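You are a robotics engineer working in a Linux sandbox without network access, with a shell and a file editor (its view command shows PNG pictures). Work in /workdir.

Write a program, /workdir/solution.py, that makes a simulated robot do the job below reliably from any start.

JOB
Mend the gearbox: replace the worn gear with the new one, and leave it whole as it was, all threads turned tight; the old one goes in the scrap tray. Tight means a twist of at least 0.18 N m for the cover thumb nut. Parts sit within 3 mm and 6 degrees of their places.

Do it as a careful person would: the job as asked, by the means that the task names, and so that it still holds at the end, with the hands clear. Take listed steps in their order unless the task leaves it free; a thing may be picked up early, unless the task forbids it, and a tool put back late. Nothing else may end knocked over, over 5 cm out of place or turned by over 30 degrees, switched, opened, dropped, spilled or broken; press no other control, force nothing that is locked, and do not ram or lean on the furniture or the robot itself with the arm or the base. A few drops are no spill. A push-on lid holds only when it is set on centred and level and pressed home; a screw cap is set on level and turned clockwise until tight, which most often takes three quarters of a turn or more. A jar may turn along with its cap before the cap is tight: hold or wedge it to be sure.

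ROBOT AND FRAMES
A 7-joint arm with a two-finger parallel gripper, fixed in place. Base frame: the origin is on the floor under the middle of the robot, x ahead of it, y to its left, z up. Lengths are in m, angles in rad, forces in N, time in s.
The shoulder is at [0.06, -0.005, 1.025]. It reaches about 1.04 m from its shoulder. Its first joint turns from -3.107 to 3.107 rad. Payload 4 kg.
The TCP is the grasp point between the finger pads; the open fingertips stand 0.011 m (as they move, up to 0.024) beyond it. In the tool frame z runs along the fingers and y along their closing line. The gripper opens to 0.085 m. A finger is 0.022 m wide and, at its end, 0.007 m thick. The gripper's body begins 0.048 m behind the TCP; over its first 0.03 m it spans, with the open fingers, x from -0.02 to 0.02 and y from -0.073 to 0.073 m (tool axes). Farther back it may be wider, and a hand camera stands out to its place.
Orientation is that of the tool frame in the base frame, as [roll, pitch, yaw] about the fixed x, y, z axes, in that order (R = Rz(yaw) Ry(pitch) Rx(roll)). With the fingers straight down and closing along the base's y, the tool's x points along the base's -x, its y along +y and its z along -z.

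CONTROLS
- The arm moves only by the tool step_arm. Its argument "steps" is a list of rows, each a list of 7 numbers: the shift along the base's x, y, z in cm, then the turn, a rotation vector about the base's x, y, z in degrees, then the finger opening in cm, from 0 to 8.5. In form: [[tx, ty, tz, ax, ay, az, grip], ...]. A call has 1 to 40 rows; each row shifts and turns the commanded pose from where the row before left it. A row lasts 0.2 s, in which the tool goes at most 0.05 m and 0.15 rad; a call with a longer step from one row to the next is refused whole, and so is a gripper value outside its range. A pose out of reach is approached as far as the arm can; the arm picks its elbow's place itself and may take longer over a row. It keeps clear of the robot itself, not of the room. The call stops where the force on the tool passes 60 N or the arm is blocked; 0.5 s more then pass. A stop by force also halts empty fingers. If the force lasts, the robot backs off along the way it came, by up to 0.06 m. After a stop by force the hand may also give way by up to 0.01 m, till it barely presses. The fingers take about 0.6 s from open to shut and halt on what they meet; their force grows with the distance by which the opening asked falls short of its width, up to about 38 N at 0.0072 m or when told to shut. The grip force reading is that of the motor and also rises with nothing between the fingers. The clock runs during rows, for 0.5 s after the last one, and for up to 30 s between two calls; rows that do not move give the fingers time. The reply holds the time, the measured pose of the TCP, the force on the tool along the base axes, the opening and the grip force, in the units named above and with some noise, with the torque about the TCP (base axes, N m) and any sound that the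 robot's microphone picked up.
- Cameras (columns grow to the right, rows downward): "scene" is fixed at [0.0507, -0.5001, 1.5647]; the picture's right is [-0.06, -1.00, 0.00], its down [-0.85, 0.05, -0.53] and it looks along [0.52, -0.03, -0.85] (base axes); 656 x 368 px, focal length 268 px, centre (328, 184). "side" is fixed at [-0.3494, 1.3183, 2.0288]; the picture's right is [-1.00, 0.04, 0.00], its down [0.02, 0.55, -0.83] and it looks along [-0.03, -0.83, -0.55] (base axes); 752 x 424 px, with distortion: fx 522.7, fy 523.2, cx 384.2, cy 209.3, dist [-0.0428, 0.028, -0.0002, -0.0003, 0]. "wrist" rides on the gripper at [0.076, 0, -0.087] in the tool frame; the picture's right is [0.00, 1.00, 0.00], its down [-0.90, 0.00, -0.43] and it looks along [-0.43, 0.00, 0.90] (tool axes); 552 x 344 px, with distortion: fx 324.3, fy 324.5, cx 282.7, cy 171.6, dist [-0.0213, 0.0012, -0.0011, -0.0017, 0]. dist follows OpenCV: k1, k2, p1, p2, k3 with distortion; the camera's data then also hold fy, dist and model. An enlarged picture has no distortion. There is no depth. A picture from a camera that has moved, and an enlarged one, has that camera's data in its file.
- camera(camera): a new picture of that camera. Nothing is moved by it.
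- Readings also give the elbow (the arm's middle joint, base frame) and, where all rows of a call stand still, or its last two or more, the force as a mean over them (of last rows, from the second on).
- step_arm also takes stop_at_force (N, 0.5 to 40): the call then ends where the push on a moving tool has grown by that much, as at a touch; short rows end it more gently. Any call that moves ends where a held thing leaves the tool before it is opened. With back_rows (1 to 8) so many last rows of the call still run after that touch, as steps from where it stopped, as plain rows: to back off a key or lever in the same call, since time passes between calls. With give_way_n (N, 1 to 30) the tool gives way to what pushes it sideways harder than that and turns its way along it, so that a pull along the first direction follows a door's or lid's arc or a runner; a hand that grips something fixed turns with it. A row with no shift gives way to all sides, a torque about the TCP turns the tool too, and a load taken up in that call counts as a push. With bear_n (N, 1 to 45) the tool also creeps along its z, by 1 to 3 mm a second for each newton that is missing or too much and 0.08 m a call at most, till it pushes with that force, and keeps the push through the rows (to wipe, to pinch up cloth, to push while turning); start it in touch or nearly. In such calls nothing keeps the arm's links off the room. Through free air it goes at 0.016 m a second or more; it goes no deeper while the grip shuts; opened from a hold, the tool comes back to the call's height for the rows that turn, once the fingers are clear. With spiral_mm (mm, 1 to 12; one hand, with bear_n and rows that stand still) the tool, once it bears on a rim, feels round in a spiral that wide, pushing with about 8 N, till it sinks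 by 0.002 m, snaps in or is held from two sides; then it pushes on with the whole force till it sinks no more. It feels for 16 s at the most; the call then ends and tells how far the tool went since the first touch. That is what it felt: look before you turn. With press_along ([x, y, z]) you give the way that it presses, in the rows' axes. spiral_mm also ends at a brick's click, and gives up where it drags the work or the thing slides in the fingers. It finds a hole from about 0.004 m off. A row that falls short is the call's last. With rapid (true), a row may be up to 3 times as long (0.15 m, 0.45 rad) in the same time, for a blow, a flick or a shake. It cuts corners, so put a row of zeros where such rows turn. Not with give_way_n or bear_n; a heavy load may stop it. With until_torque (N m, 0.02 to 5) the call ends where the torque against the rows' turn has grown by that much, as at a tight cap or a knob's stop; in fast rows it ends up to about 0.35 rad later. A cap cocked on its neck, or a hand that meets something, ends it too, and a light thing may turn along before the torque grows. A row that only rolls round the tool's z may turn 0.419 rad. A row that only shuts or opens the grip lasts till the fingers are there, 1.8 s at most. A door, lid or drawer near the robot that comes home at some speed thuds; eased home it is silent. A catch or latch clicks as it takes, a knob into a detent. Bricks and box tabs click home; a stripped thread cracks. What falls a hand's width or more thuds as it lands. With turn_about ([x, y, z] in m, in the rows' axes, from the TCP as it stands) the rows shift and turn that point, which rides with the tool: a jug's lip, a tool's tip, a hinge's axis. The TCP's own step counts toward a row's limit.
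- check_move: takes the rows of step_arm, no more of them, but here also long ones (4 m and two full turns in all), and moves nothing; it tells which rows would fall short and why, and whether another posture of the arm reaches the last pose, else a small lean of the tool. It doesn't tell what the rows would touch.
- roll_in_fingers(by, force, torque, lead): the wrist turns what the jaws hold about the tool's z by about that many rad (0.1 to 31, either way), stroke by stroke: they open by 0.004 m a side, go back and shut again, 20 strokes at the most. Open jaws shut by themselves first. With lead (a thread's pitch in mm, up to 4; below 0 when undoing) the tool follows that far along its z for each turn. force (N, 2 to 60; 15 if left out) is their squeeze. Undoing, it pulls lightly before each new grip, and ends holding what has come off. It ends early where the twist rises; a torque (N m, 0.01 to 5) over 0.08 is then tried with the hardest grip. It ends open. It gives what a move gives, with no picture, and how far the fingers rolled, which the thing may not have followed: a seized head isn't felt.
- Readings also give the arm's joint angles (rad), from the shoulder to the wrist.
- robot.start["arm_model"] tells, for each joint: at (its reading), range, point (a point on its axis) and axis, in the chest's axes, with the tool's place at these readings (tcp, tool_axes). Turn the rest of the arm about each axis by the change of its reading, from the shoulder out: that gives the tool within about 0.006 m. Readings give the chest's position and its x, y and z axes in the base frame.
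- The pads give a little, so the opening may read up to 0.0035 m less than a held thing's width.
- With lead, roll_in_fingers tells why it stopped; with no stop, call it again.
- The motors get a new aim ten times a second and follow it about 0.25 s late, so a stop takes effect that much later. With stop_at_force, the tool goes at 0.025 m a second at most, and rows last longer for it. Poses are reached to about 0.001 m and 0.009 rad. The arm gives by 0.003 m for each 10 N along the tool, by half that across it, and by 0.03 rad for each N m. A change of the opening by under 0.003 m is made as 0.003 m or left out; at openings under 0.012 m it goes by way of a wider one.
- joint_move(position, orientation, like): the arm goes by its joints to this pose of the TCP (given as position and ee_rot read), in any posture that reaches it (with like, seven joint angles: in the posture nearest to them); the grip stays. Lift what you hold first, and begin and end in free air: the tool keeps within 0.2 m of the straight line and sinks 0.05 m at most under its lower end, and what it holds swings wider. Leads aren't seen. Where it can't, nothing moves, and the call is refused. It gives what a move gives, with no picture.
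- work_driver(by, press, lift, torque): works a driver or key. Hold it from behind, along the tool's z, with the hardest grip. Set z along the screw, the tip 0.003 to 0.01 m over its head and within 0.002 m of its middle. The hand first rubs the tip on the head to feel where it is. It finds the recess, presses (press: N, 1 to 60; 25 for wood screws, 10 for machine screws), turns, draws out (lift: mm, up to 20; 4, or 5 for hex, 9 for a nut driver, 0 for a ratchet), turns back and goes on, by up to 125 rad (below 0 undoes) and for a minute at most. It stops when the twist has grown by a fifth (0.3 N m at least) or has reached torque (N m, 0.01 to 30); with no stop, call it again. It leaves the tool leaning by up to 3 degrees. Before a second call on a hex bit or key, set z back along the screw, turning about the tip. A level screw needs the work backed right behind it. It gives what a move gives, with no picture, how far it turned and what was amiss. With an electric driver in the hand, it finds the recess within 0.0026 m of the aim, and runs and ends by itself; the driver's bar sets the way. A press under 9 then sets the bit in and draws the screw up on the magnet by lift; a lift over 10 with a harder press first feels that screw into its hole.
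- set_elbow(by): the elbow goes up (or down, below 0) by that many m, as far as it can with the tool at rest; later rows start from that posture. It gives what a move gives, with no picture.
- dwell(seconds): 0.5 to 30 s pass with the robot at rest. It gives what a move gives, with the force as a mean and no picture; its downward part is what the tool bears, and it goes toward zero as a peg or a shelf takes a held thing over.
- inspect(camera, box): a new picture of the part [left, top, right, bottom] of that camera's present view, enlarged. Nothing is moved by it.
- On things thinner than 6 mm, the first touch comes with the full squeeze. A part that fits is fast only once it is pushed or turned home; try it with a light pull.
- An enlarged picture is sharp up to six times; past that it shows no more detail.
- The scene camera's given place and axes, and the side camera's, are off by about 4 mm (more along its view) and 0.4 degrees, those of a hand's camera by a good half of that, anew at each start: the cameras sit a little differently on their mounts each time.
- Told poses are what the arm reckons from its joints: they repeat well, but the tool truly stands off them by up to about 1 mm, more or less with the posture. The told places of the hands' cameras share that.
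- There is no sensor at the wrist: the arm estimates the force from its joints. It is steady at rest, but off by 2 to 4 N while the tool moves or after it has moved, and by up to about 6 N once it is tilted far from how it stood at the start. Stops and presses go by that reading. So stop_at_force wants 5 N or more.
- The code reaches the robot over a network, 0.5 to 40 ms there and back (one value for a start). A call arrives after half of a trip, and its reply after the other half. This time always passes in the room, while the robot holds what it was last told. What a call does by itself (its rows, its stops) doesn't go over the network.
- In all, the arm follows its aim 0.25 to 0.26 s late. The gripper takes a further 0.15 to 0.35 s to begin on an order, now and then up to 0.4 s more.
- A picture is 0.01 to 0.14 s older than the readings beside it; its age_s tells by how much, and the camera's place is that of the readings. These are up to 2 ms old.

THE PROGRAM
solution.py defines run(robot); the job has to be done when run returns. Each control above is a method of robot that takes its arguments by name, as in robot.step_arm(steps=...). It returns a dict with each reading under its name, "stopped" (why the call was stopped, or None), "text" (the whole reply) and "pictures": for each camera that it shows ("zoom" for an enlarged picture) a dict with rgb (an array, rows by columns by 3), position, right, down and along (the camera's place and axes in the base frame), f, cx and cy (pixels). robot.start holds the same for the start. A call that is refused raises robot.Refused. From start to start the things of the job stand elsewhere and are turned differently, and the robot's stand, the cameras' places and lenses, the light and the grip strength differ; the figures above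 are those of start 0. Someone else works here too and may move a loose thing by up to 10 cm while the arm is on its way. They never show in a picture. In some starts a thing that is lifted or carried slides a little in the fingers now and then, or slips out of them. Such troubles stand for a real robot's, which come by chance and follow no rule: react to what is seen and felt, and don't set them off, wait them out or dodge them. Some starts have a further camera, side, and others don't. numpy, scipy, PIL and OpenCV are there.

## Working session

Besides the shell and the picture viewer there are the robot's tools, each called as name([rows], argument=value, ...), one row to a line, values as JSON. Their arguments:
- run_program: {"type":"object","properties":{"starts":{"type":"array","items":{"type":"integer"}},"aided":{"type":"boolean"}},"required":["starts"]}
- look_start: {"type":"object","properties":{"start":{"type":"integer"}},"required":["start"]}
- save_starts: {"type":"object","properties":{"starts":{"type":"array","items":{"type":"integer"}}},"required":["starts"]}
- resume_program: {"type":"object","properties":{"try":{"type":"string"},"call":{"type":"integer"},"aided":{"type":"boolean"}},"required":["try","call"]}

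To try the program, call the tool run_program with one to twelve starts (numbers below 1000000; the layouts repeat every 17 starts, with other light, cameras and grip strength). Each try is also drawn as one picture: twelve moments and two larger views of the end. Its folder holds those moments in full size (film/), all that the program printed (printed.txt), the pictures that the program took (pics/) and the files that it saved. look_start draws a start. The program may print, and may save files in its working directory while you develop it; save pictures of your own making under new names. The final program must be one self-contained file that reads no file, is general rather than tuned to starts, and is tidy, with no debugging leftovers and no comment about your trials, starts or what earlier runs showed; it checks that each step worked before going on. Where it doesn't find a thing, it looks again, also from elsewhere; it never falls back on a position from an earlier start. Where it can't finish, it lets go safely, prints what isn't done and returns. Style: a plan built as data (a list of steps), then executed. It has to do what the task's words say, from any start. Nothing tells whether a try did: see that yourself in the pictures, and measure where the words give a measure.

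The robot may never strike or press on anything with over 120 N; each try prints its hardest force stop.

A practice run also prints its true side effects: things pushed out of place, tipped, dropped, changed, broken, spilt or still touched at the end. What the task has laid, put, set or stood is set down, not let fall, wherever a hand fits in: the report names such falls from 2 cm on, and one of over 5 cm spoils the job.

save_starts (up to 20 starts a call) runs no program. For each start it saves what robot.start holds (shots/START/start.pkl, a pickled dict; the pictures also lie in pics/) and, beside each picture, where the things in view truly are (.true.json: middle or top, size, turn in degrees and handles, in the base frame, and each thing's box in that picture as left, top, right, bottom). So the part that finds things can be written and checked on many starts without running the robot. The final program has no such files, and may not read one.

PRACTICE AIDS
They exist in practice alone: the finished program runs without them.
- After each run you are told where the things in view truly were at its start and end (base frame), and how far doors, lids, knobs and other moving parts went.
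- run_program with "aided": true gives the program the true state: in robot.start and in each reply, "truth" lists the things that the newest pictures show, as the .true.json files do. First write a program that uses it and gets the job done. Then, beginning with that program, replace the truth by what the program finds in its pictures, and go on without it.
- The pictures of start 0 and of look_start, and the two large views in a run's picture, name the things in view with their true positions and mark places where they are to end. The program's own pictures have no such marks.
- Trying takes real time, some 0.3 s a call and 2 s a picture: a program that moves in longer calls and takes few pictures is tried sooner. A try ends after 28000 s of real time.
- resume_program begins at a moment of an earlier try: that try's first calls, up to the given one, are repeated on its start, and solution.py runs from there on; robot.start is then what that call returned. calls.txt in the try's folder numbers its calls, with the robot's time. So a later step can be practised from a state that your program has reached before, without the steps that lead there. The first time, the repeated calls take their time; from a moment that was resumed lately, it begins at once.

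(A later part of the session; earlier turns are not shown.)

View /tmp/a.png

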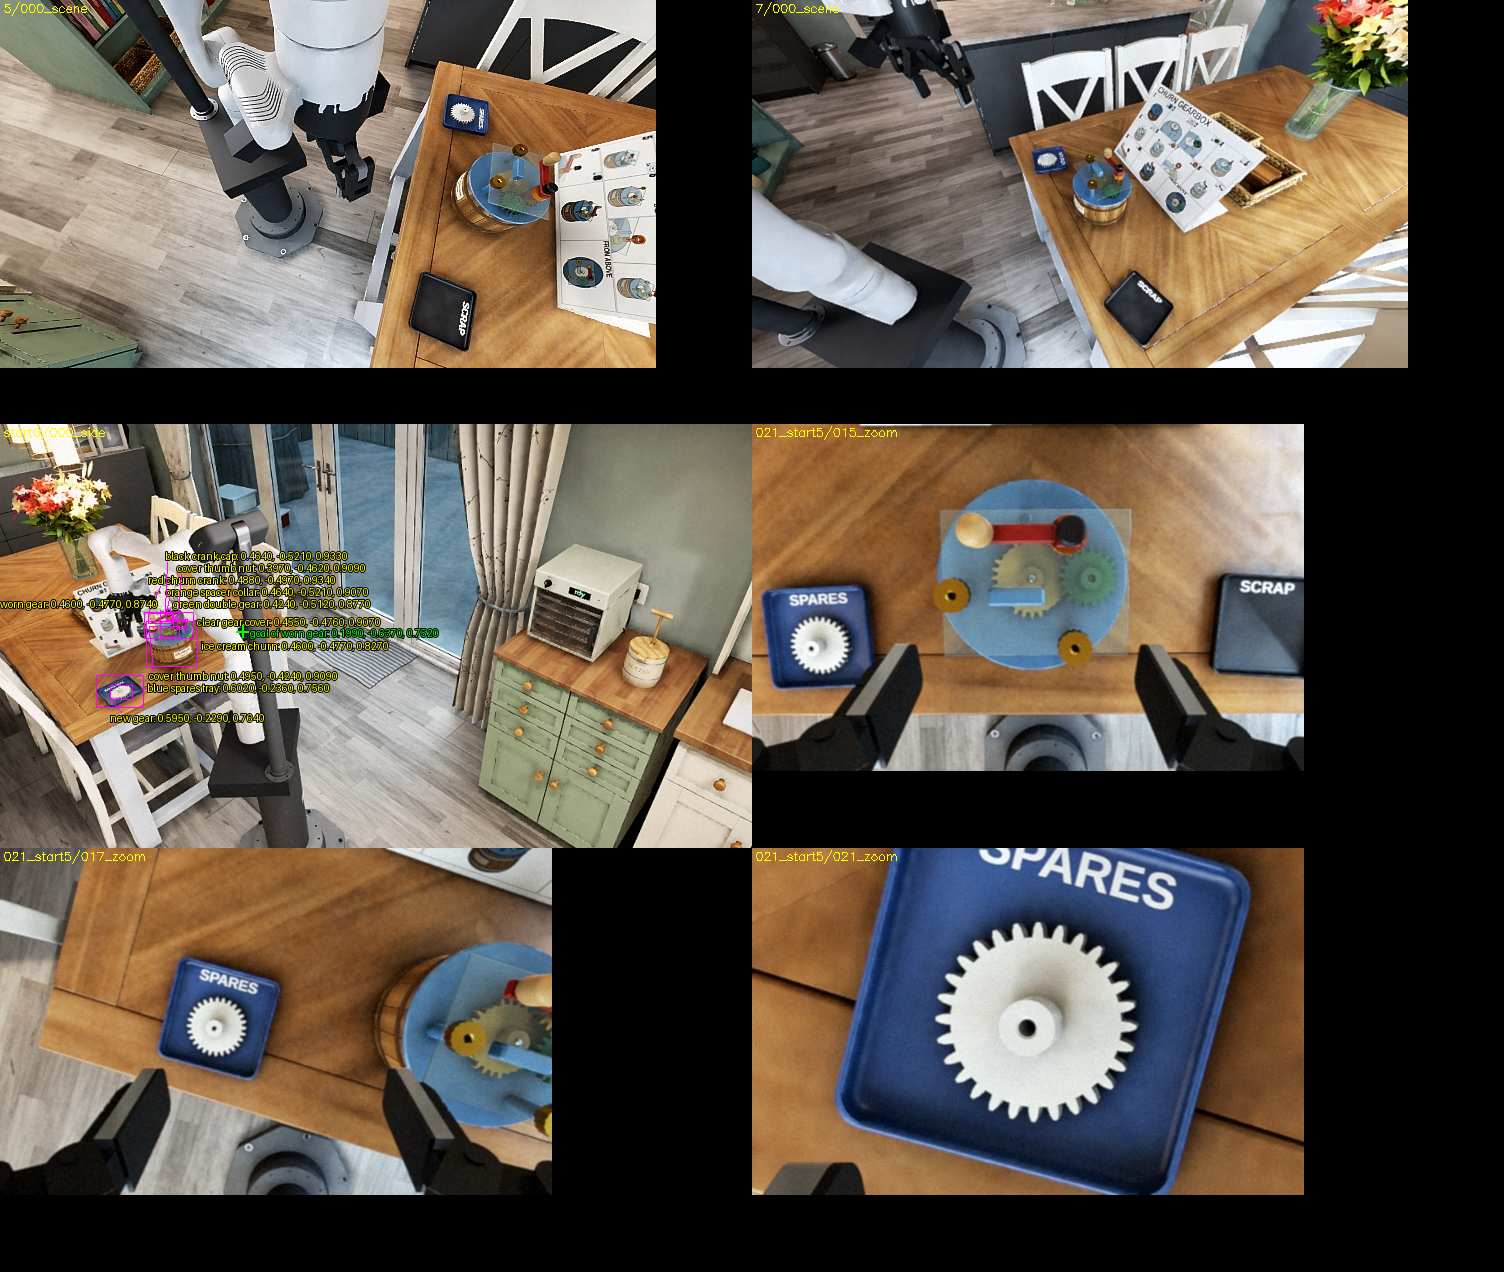

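```bash
cd /workdir; cp -r src /tmp/src_021; cat dev/t_park.py dev/t_drop.py; sed -n 1,172p dev/fake.py
```

```text
"""plans all parking on the real maps, without moving"""
import sys; sys.path.insert(0,'/workdir/dev')
from replay import *
SRC = sorted(f[:-3] for f in os.listdir('/workdir/src') if f.endswith('.py'))
N=load_src(*SRC); globals().update({k:v for k,v in N.items() if k not in('run','replay')})
ims=[]
for run in sys.argv[1:]:
    f=f'/workdir/runs/{run}/survey.pkl'
    if not os.path.exists(f):
        start,log=load_log(run); n=[i for i,l in enumerate(log) if l[1].get('stop_at_force')][0]
        G,m,rb=replay(run,n); w=m.world
        pickle.dump((rb.start,{k:t.pose for k,t in w.things.items()},w.map_middle,w.top,w.bare,w.blocked),open(f,'wb'))
    start,poses,*maps=pickle.load(open(f,'rb'))
    class Rb: pass
    rb=Rb(); rb.start=start; arm=Arm(rb); w=World(rb,arm); arm.twist=0
    for k,p in poses.items(): w.things[k].pose=p
    w.map_middle,w.top,w.bare,w.blocked=maps
    Planner(w,w.things['cover']).keep_room(); out=[]
    try:
      for _,fn,*a in PLAN:
        if not a: continue
        part=w.things[a[0]]; grip=Planner(w,part).grip_for(a[1]); t0=part.pose@grip.tool
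        arm.tool=t0; arm.twist=arm.posture(t0)[0]; arm.opening=grip.width; w.held,w.in_hand=part,inv(grip.tool)
        place,kind=Planner(w,part).place_for(a[1]); w.held=None; part.pose=place; t1=place@grip.tool; arm.twist=arm.posture(t1)[0]
        out.append(f"{a[0]}{'' if kind==a[1] else '!!'+kind}:{norm(lean_of(t0)):.0f}/{norm(lean_of(t1)):.0f}")
        if a[0]=='worn gear':
            P=Planner(w,w.things['cap']); size=P.room.shape
            im=np.zeros(size+(3,),np.uint8); im[...,1]=80*cv2.resize(w.bare,size,interpolation=0); im[...,2]=(P.relief[2]>1)*200; im[...,0]=np.clip(P.relief[2]*4,0,255)
            ims.append(cv2.warpAffine(im,cv2.getRotationMatrix2D((280,280),45,1),size)[160:400])
    except Trouble as e: out.append(f'TROUBLE {a[0]} {e}')
    print(run,*out)
while len(ims)%3: ims.append(ims[0]*0)
cv2.imwrite('/tmp/a.png',np.vstack([np.hstack(ims[i:i+3]) for i in range(0,len(ims),3)]))
"""kinematic planning from random dropped poses on real maps"""
import sys; sys.path.insert(0,'/workdir/dev')
from replay import *
SRC = sorted(f[:-3] for f in os.listdir('/workdir/src') if f.endswith('.py'))
N=load_src(*SRC); globals().update({k:v for k,v in N.items() if k not in('run','replay')})
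import collections
rng=np.random.default_rng(int(os.environ.get('SEED',0))); stats=collections.defaultdict(list)
def hop(w,arm,part,goal):
    grip=Planner(w,part).grip_for(goal); t0=part.pose@grip.tool
    arm.tool=t0; arm.twist=arm.posture(t0)[0]; arm.opening=grip.width; w.held,w.in_hand=part,inv(grip.tool)
    try: place,kind=Planner(w,part).place_for(goal)
    finally: w.held=None
    part.pose=place; t1=place@grip.tool; arm.twist=arm.posture(t1)[0]
    return kind, f'{norm(lean_of(t0)):.0f}/{norm(lean_of(t1)):.0f}'
def world(run):
    start,poses,*maps=pickle.load(open(f'/workdir/runs/{run}/survey.pkl','rb'))
    class Rb: pass
    rb=Rb(); rb.start=start; arm=Arm(rb); w=World(rb,arm); arm.twist=0
    for k,p in poses.items(): w.things[k].pose=p
    w.map_middle,w.top,w.bare,w.blocked=maps
    Planner(w,w.things['cover']).keep_room()
    return w,arm
if __name__=='__main__':
  for run in sys.argv[1:]:
    w,arm=world(run)
    for _,fn,*a in PLAN:
        if not a: continue
        part=w.things[a[0]]; before=part.pose; hop(w,arm,part,a[1]); after=part.pose
        for rest in (UPRIGHT,*part.rests):
            P=Planner(w,part)
            for _ in range(200):
                spot=before[:3,3]+rng.uniform()*(after[:3,3]-before[:3,3])+rng.normal(0,35,3); spot[2]=w.table
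                place=part.resting(spin(rng.uniform(0,360))@pose(turn=rest),spot)
                pts=apply(place,part.skin)
                if (P.relief_without[2][P.cells(pts)]<1).all() and w.top[w.cell_of(spot)]: break
            else: continue
            part.pose=place; way=[]; t0=time.time()
            try:
                for _ in range(4):
                    kind,l=hop(w,arm,part,a[1]); way.append(kind+l)
                    if kind==a[1]: break
                else: way.append('FAIL loop')
            except Trouble as e: way.append('FAIL'+(' nogrip' if not Planner(w,part).grips() else ' noplace'))
            ok='FAIL' not in way[-1]
            stats[part.name,rest].append(ok)
            if not ok: print(run,a,rest,apply(inv(w.churn.pose),spot)[:2].round(),way,f'{time.time()-t0:.0f}s')
            part.pose=after
  for k,v in stats.items(): print(k,f'{sum(v)}/{len(v)}',end='; ')
from lib import *
SRC = sorted(f[:-3] for f in os.listdir('/workdir/src') if f.endswith('.py'))
G = load_src(*SRC); globals().update(G)
from scipy.spatial import ConvexHull
_tri = {}
def faces(solid):
    if id(solid) not in _tri:
        out = []
        for pl in solid.planes:
            c = solid.corners[abs(solid.corners @ pl[:3] + pl[3]) < 0.03]
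            if len(c) >= 3: out.append((pl, c))
        _tri[id(solid)] = out
    return _tri[id(solid)]
def render(cam, f, cx, cy, size, items, C):
    k = 2; W, H = size[0]*k, size[1]*k
    im = np.full((H, W, 3), 150, np.uint8); back = inv(cam)
    def px(P):
        p = apply(back, P); z = np.maximum(p[:, 2:], 5)
        return np.round(np.clip(((cx, cy) + f*p[:, :2]/z)*k - 0.5, -2e4, 2e4)*16).astype(np.int32)
    def poly(P, col, convex=True):
        q = px(P)
        cv2.fillPoly(im, [cv2.convexHull(q) if convex else q], [int(c) for c in np.clip(col, 0, 255)], cv2.LINE_8, 4)
    for x in range(-490, 490, 70):
        for y in range(-190, 400, 59):
            P = apply(C, grid((x, x+70.5), (y, y+59.5), [0.0]))
            if apply(back, P)[:, 2].min() > 10: poly(P, (170, 110, 60))
    P = apply(C, [(-210, 185, 0), (210, 185, 0), (210, 260, 270), (-210, 260, 270)])
    if apply(back, P)[:, 2].min() > 10: poly(P, (230, 230, 230))
    L = []
    for shape, place, col in items:
        for i, s in enumerate(shape):
            P = apply(place, s.corners)
            if apply(back, P)[:, 2].max() > 5: L.append((P[:, 2].max() + 0.3*P[:, 2].min() - 1000*(s.radius > 85 and not s.clear), s, place, np.array(col)*(1 - 0.12*(i % 3))))
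    for _, s, place, col in sorted(L, key=lambda t: t[0]):
        eye = apply(inv(place), cam[:3, 3])
        if s.clear:
            old = im.copy(); poly(apply(place, s.corners), col*0.5 + 130); im[:] = (0.65*old + 0.35*im).astype(np.uint8)
            for r in s.rims: cv2.polylines(im, [px(apply(place, r))], True, (70, 90, 110), 2, cv2.LINE_8, 4)
            continue
        if not s.outline and len(s.rims) == 2 and len(s.rims[0]) > 40:
            a, b = sorted(s.rims, key=lambda r: -norm(r.mean(0) - eye))
            for t in np.linspace(0, 1, 9): poly(apply(place, a + t*(b - a)), col*(0.55 if t < 1 else 1), False)
            continue
        for pl, c in faces(s):
            if pl[:3] @ eye + pl[3] > 0: poly(apply(place, c), col*(0.5 + 0.5*abs(pl[2])) + 40*abs(pl[2])*(max(col) < 60))
        for r in s.rims:
            if np.ptp(r[:, 0]) > 1 and norm(r - r.mean(0))/len(r)**.5 < 9 and not s.hides(r, eye, -0.1).any() and np.ptp(r[:,0]) < 0.7*np.ptp(s.corners[:,0]): poly(apply(place, r), col*0.3)
    im = cv2.resize(im, size, interpolation=cv2.INTER_AREA)
    return np.clip(im + np.random.normal(0, 2, im.shape), 0, 255).astype(np.uint8)
class Fake:
    class Refused(Exception): pass
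    def __init__(s, n, drops={}, moves={}, seed=0):
        s.start = pickle.load(open(f'/workdir/shots/{n}/start.pkl', 'rb')); s.rng = np.random.default_rng(seed)
        T = {}
        for f in glob.glob(f'/workdir/shots/{n}/pics/*.true.json'):
            t = json.load(open(f)); T.update({x['name']: x for x in (t['things'] if isinstance(t, dict) else t)})
        s.t = make_things(); at = lambda x, z=748: upright([*np.array(x.get('centre', x.get('top'))[:2])*1000, z], x.get('yaw', -135))
        s.C = s.t['churn'].pose = at(T['ice cream churn'])
        for p in s.t.values():
            if p.holds: p.pose = s.C @ pose(p.seat)
        s.t['crank'].pose = s.t['crank'].pose @ SAGS[0]
        s.t['scrap tray'].pose = at(T['icream scrap']); s.t['new gear'].pose = at(T['new gear'], 752); s.t['spares tray'].pose = at(T['new gear'])
        s.model = Arm(s); s.tool = s.model.tool; s.q7 = s.model.twist; s.open = 85.0; s.held = None; s.clock = 0; s.calls = 0; s.pics = 0
        s.mount = inv(s.tool) @ camera_of(s.start['pictures']['wrist']); s.err = pose(s.rng.normal(0, 1.5, 3), s.rng.normal(0, .2, 3))
        s.lifts = 0; s.drops, s.moves = drops, moves; s.snapped = True; s.cpu = time.process_time(); s.compute = 0; s.warned = set()
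    def reply(s, stopped=None, text=''):
        s.cpu = time.process_time()
        return dict(position=s.tool[:3, 3]/1000, ee_rot=Rotation.from_matrix(s.tool[:3, :3]).as_euler('xyz'), opening=s.open/1000, contact_force=[0, 0, 0], stopped=stopped, text=text, heard=text, clock=s.clock, **{'joint angles': [0]*6 + [math.radians(s.q7)]})
    def tick(s):
        s.calls += 1; d = time.process_time() - s.cpu; s.compute += d; s.clock += d
    def inspect(s, camera, box):
        s.tick(); s.pics += 1
        lens = s.start['pictures'][camera]; size = lens['rgb'].shape[1::-1]; k = size[0]/(box[2] - box[0])
        assert 0 <= box[0] < box[2] <= size[0] and 0 <= box[1] < box[3] <= size[1], box
        if camera != 'wrist': return dict(s.reply(), pictures={'zoom': lens})
        cam = s.tool @ s.mount; f, cx, cy = lens['f']*k, (lens['cx'] - box[0])*k, (lens['cy'] - box[1])*k
        items = [(p.shape, p.pose, p.colour) for p in s.t.values()] + [(fingers(round(s.open))[:2] + fingers(round(s.open))[3:5], s.tool, (15, 15, 15)), (pad_faces(s.open), shift(z=300) @ s.tool, (0, 0, 0))][:1]
        rgb = render(cam @ s.err, f, cx, cy, size, items, s.C)
        for face in pad_faces(s.open):
            p = apply(inv(s.mount @ s.err), face.rims[0]); cv2.fillConvexPoly(rgb, np.round(((cx - .5, cy - .5) + f*p[:, :2]/p[:, 2:])*16).astype(np.int32), (120, 120, 120), cv2.LINE_AA, 4)
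        s.last_rgb = rgb
        if os.environ.get('PICS'): cv2.imwrite(f'/tmp/fake/{s.pics:03d}.png', rgb[..., ::-1])
        return dict(s.reply(), pictures={'zoom': dict(rgb=rgb, position=cam[:3, 3]/1000, right=cam[:3, 0], down=cam[:3, 1], along=cam[:3, 2], f=f, cx=cx, cy=cy)})
    def sink(s, p, place, spiral=False):
        "how far below its floor"
        off = apply(inv(s.C), place[:3, 3]) - p.seat
        if norm(off[:2]) < 4 and tilt_of(place) < 12:
            good = norm(off[:2]) < (3 if spiral or p.thread is not None else 1.0) or off[2] < p.mouth - 1
            floor = 0 if good else p.mouth
            if p.thread is not None: floor = 5*(1 - p.thread/THREAD)
            if p.name == 'cap' and good and not s.snapped: floor = 1.8
            return floor - off[2]
        low = apply(place, p.corners)[:, 2].min(); mid = apply(inv(s.C) @ place, p.middle)
        if norm(mid[:2]) < 90: return 748 + (153 if s.t['cover'].pose[2, 3] > 850 and p.name != 'cover' else 111) - low
        return 748 + 4*any(norm((place - s.t[n].pose)[:2, 3]) < 50 for n in ('scrap tray', 'spares tray')) - low
    def grip(s, g):
        if s.held and g > s.open:
            p = s.held; s.held = None; fall = -s.sink(p, p.pose)
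            if fall > 3: print('   FAKE: let fall', p.name, round(fall, 1))
            p.pose = shift(z=-fall) @ levelled(p, p.pose)
            off = apply(inv(s.C), p.pose[:3, 3]) - p.seat
            if p.name == 'crank' and norm(off) < 5: p.pose = p.pose @ SAGS[0]
        if s.held: return
        if g == 0:
            for p in sorted(s.t.values(), key=lambda p: -p.holds[0].width if p.holds else 0):
                for h in p.holds:
                    c = apply(inv(s.tool) @ p.pose, h.centre); d = fingertip(h.width) - c[2]
                    if abs(c[0]) < 6 and abs(c[1]) < 6 and -1.5 < d < 9.5 and abs(s.tool[:3, 1] @ p.pose[:3, 2]) < .2 and s.open > h.width + 2:
                        s.held, s.open = p, h.width - (p.thread is not None); s.rel = shift(y=-c[1]) @ inv(s.tool) @ p.pose; s.z0 = s.tool[:3, 3].copy(); s.counted = False
                        if norm(c[:2]) > 1.5: print('   FAKE: grip offset', p.name, c[:2], round(d, 1))
                        return
        s.open = g
    def collide(s):
        for p in s.t.values():
            if p is s.held or norm(apply(p.pose, p.middle) - s.tool[:3, 3]) > p.radius + 200: continue
            q = apply(inv(s.tool) @ p.pose, p.skin[::2]); B = hand_boxes(round(s.open))
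            hit = ((q[:, None] > B[:, 0] + 1) & (q[:, None] < B[:, 1] - 1)).all(2).any(0)
            if hit.any() and (p.name, s.lifts) not in s.warned: s.warned.add((p.name, s.lifts)); print('   FAKE: hand hits', p.name, np.nonzero(hit)[0], apply(inv(s.C), s.tool[:3, 3]))
    def step_arm(s, steps, stop_at_force=None, bear_n=None, spiral_mm=None, press_along=None):
        s.tick(); assert 1 <= len(steps) <= 40; s.clock += 0.5; text = ''
        if bear_n:
            p = s.held; s.clock += 3
            if p.name == 'cap' and bear_n > 20: s.snapped = True; text = 'snap'
            off = (s.C @ pose(p.seat) - p.pose)[:3, 3]*(1, 1, 0)
            s.tool = pose(off + s.sink(p, p.pose, True)*UP) @ s.tool; p.pose = s.tool @ s.rel
            return s.reply('it sank' if spiral_mm else None, text)
        for r in steps:
            mv, tn, g = np.array(r[:3])*10, np.array(r[3:6]), r[6]*10
            roll = norm(mv) < .3 and norm(tn[:2]) < .2
            assert norm(mv) <= 50 and norm(tn) <= (24 if roll else 8.59) and 0 <= g <= 85, r
            if abs(g - s.open) > 1 and not (s.held and g == 0): s.clock += .6*(not mv.any()); s.grip(g)
            n = max(1, math.ceil(norm(mv)/(.3 if stop_at_force else 12))); s.clock += max(.2, norm(mv)/25*bool(stop_at_force))
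            for _ in range(n):
                s.tool = pose(mv/n) @ about(s.tool[:3, 3], tn/n) @ s.tool
                tw, bend, span = s.model.posture(s.tool); s.q7 += wrap(tw - s.q7)
                if (abs(s.q7) > 172 and s.calls > 3) or span > 730 or bend > 117: print('   FAKE: limit', s.q7, bend, span)
                p = s.held
                if p:
                    p.pose = s.tool @ s.rel; off = apply(inv(s.C), p.pose[:3, 3]) - p.seat
                    if p.thread is not None and norm(off[:2]) < 3 and off[2] < 7:
                        p.thread = max(0, p.thread - tn[2]/n)
                        if p.thread > THREAD: p.thread = THREAD; s.open = 26.9
                        if p.thread > 0 and off[2] > 5*(1 - p.thread/THREAD) + 3 and stop_at_force: return s.reply('force')
                    if p.name == 'cap' and off[2] > 5: s.snapped = False
                    if mv[2] < 0 and s.sink(p, p.pose) > 0 and abs(tn[2]) < 3:
                        if stop_at_force: return s.reply('force')
                        if s.sink(p, p.pose) > 3: print('   FAKE: rammed', p.name, s.sink(p, p.pose))
                    if norm(s.tool[:3, 3] - s.z0) > 45 and not s.counted:
                        s.counted = True; s.lifts += 1
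                        if s.lifts in s.moves:
                            name, d = s.moves[s.lifts]; print('   FAKE: moved', name); m = s.C @ pose(d) @ inv(s.C)
                            for q in [q for q in s.t.values() if q is s.t[name] or (q is not p and name == 'churn' and q.pose[2, 3] > 850)]: q.pose = m @ q.pose
                            if name == 'churn': s.C = s.t['churn'].pose
                        if s.lifts in s.drops:
                            rest, xy = s.drops[s.lifts]; s.held = None; s.open = 0
                            p.pose = p.resting(spin(s.rng.uniform(0, 360)) @ pose(turn=([UPRIGHT, *p.rests])[rest]), apply(s.C, xy))
                            print('   FAKE: dropped', p.name); return s.reply('the held thing left the tool')
            s.collide()
        return s.reply()
    def report(s):
        print('clock', round(s.clock), 'compute', round(s.compute), 'calls', s.calls, 'pics', s.pics)
        for n, p in s.t.items():
            if p.holds: o = inv(s.t['scrap tray'].pose if 'worn' in n else s.C @ pose(p.seat)) @ p.pose; print('  ', n, o[:3, 3], turn_of(o), p.thread)
if __name__ == '__main__':
    os.makedirs('/tmp/fake', exist_ok=True)
    r = Fake(int(sys.argv[1]), *[eval(a) for a in sys.argv[2:]])
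    old = Mechanic.release
    def release(m, part, place):
        print(f'   t={r.clock:.0f} cpu={r.compute:.0f} release', part.name, apply(inv(r.C), place[:3, 3]), round(yaw_of(inv(r.C) @ place)), 'tilt', round(tilt_of(place)), 'lean', round(norm(lean_of(m.arm.tool))), 'twist', round(m.arm.twist)); old(m, part, place)
    Mechanic.release = release
    run(r); r.report()
    import resource; print('peak MB', resource.getrusage(resource.RUSAGE_SELF).ru_maxrss//1024)
```

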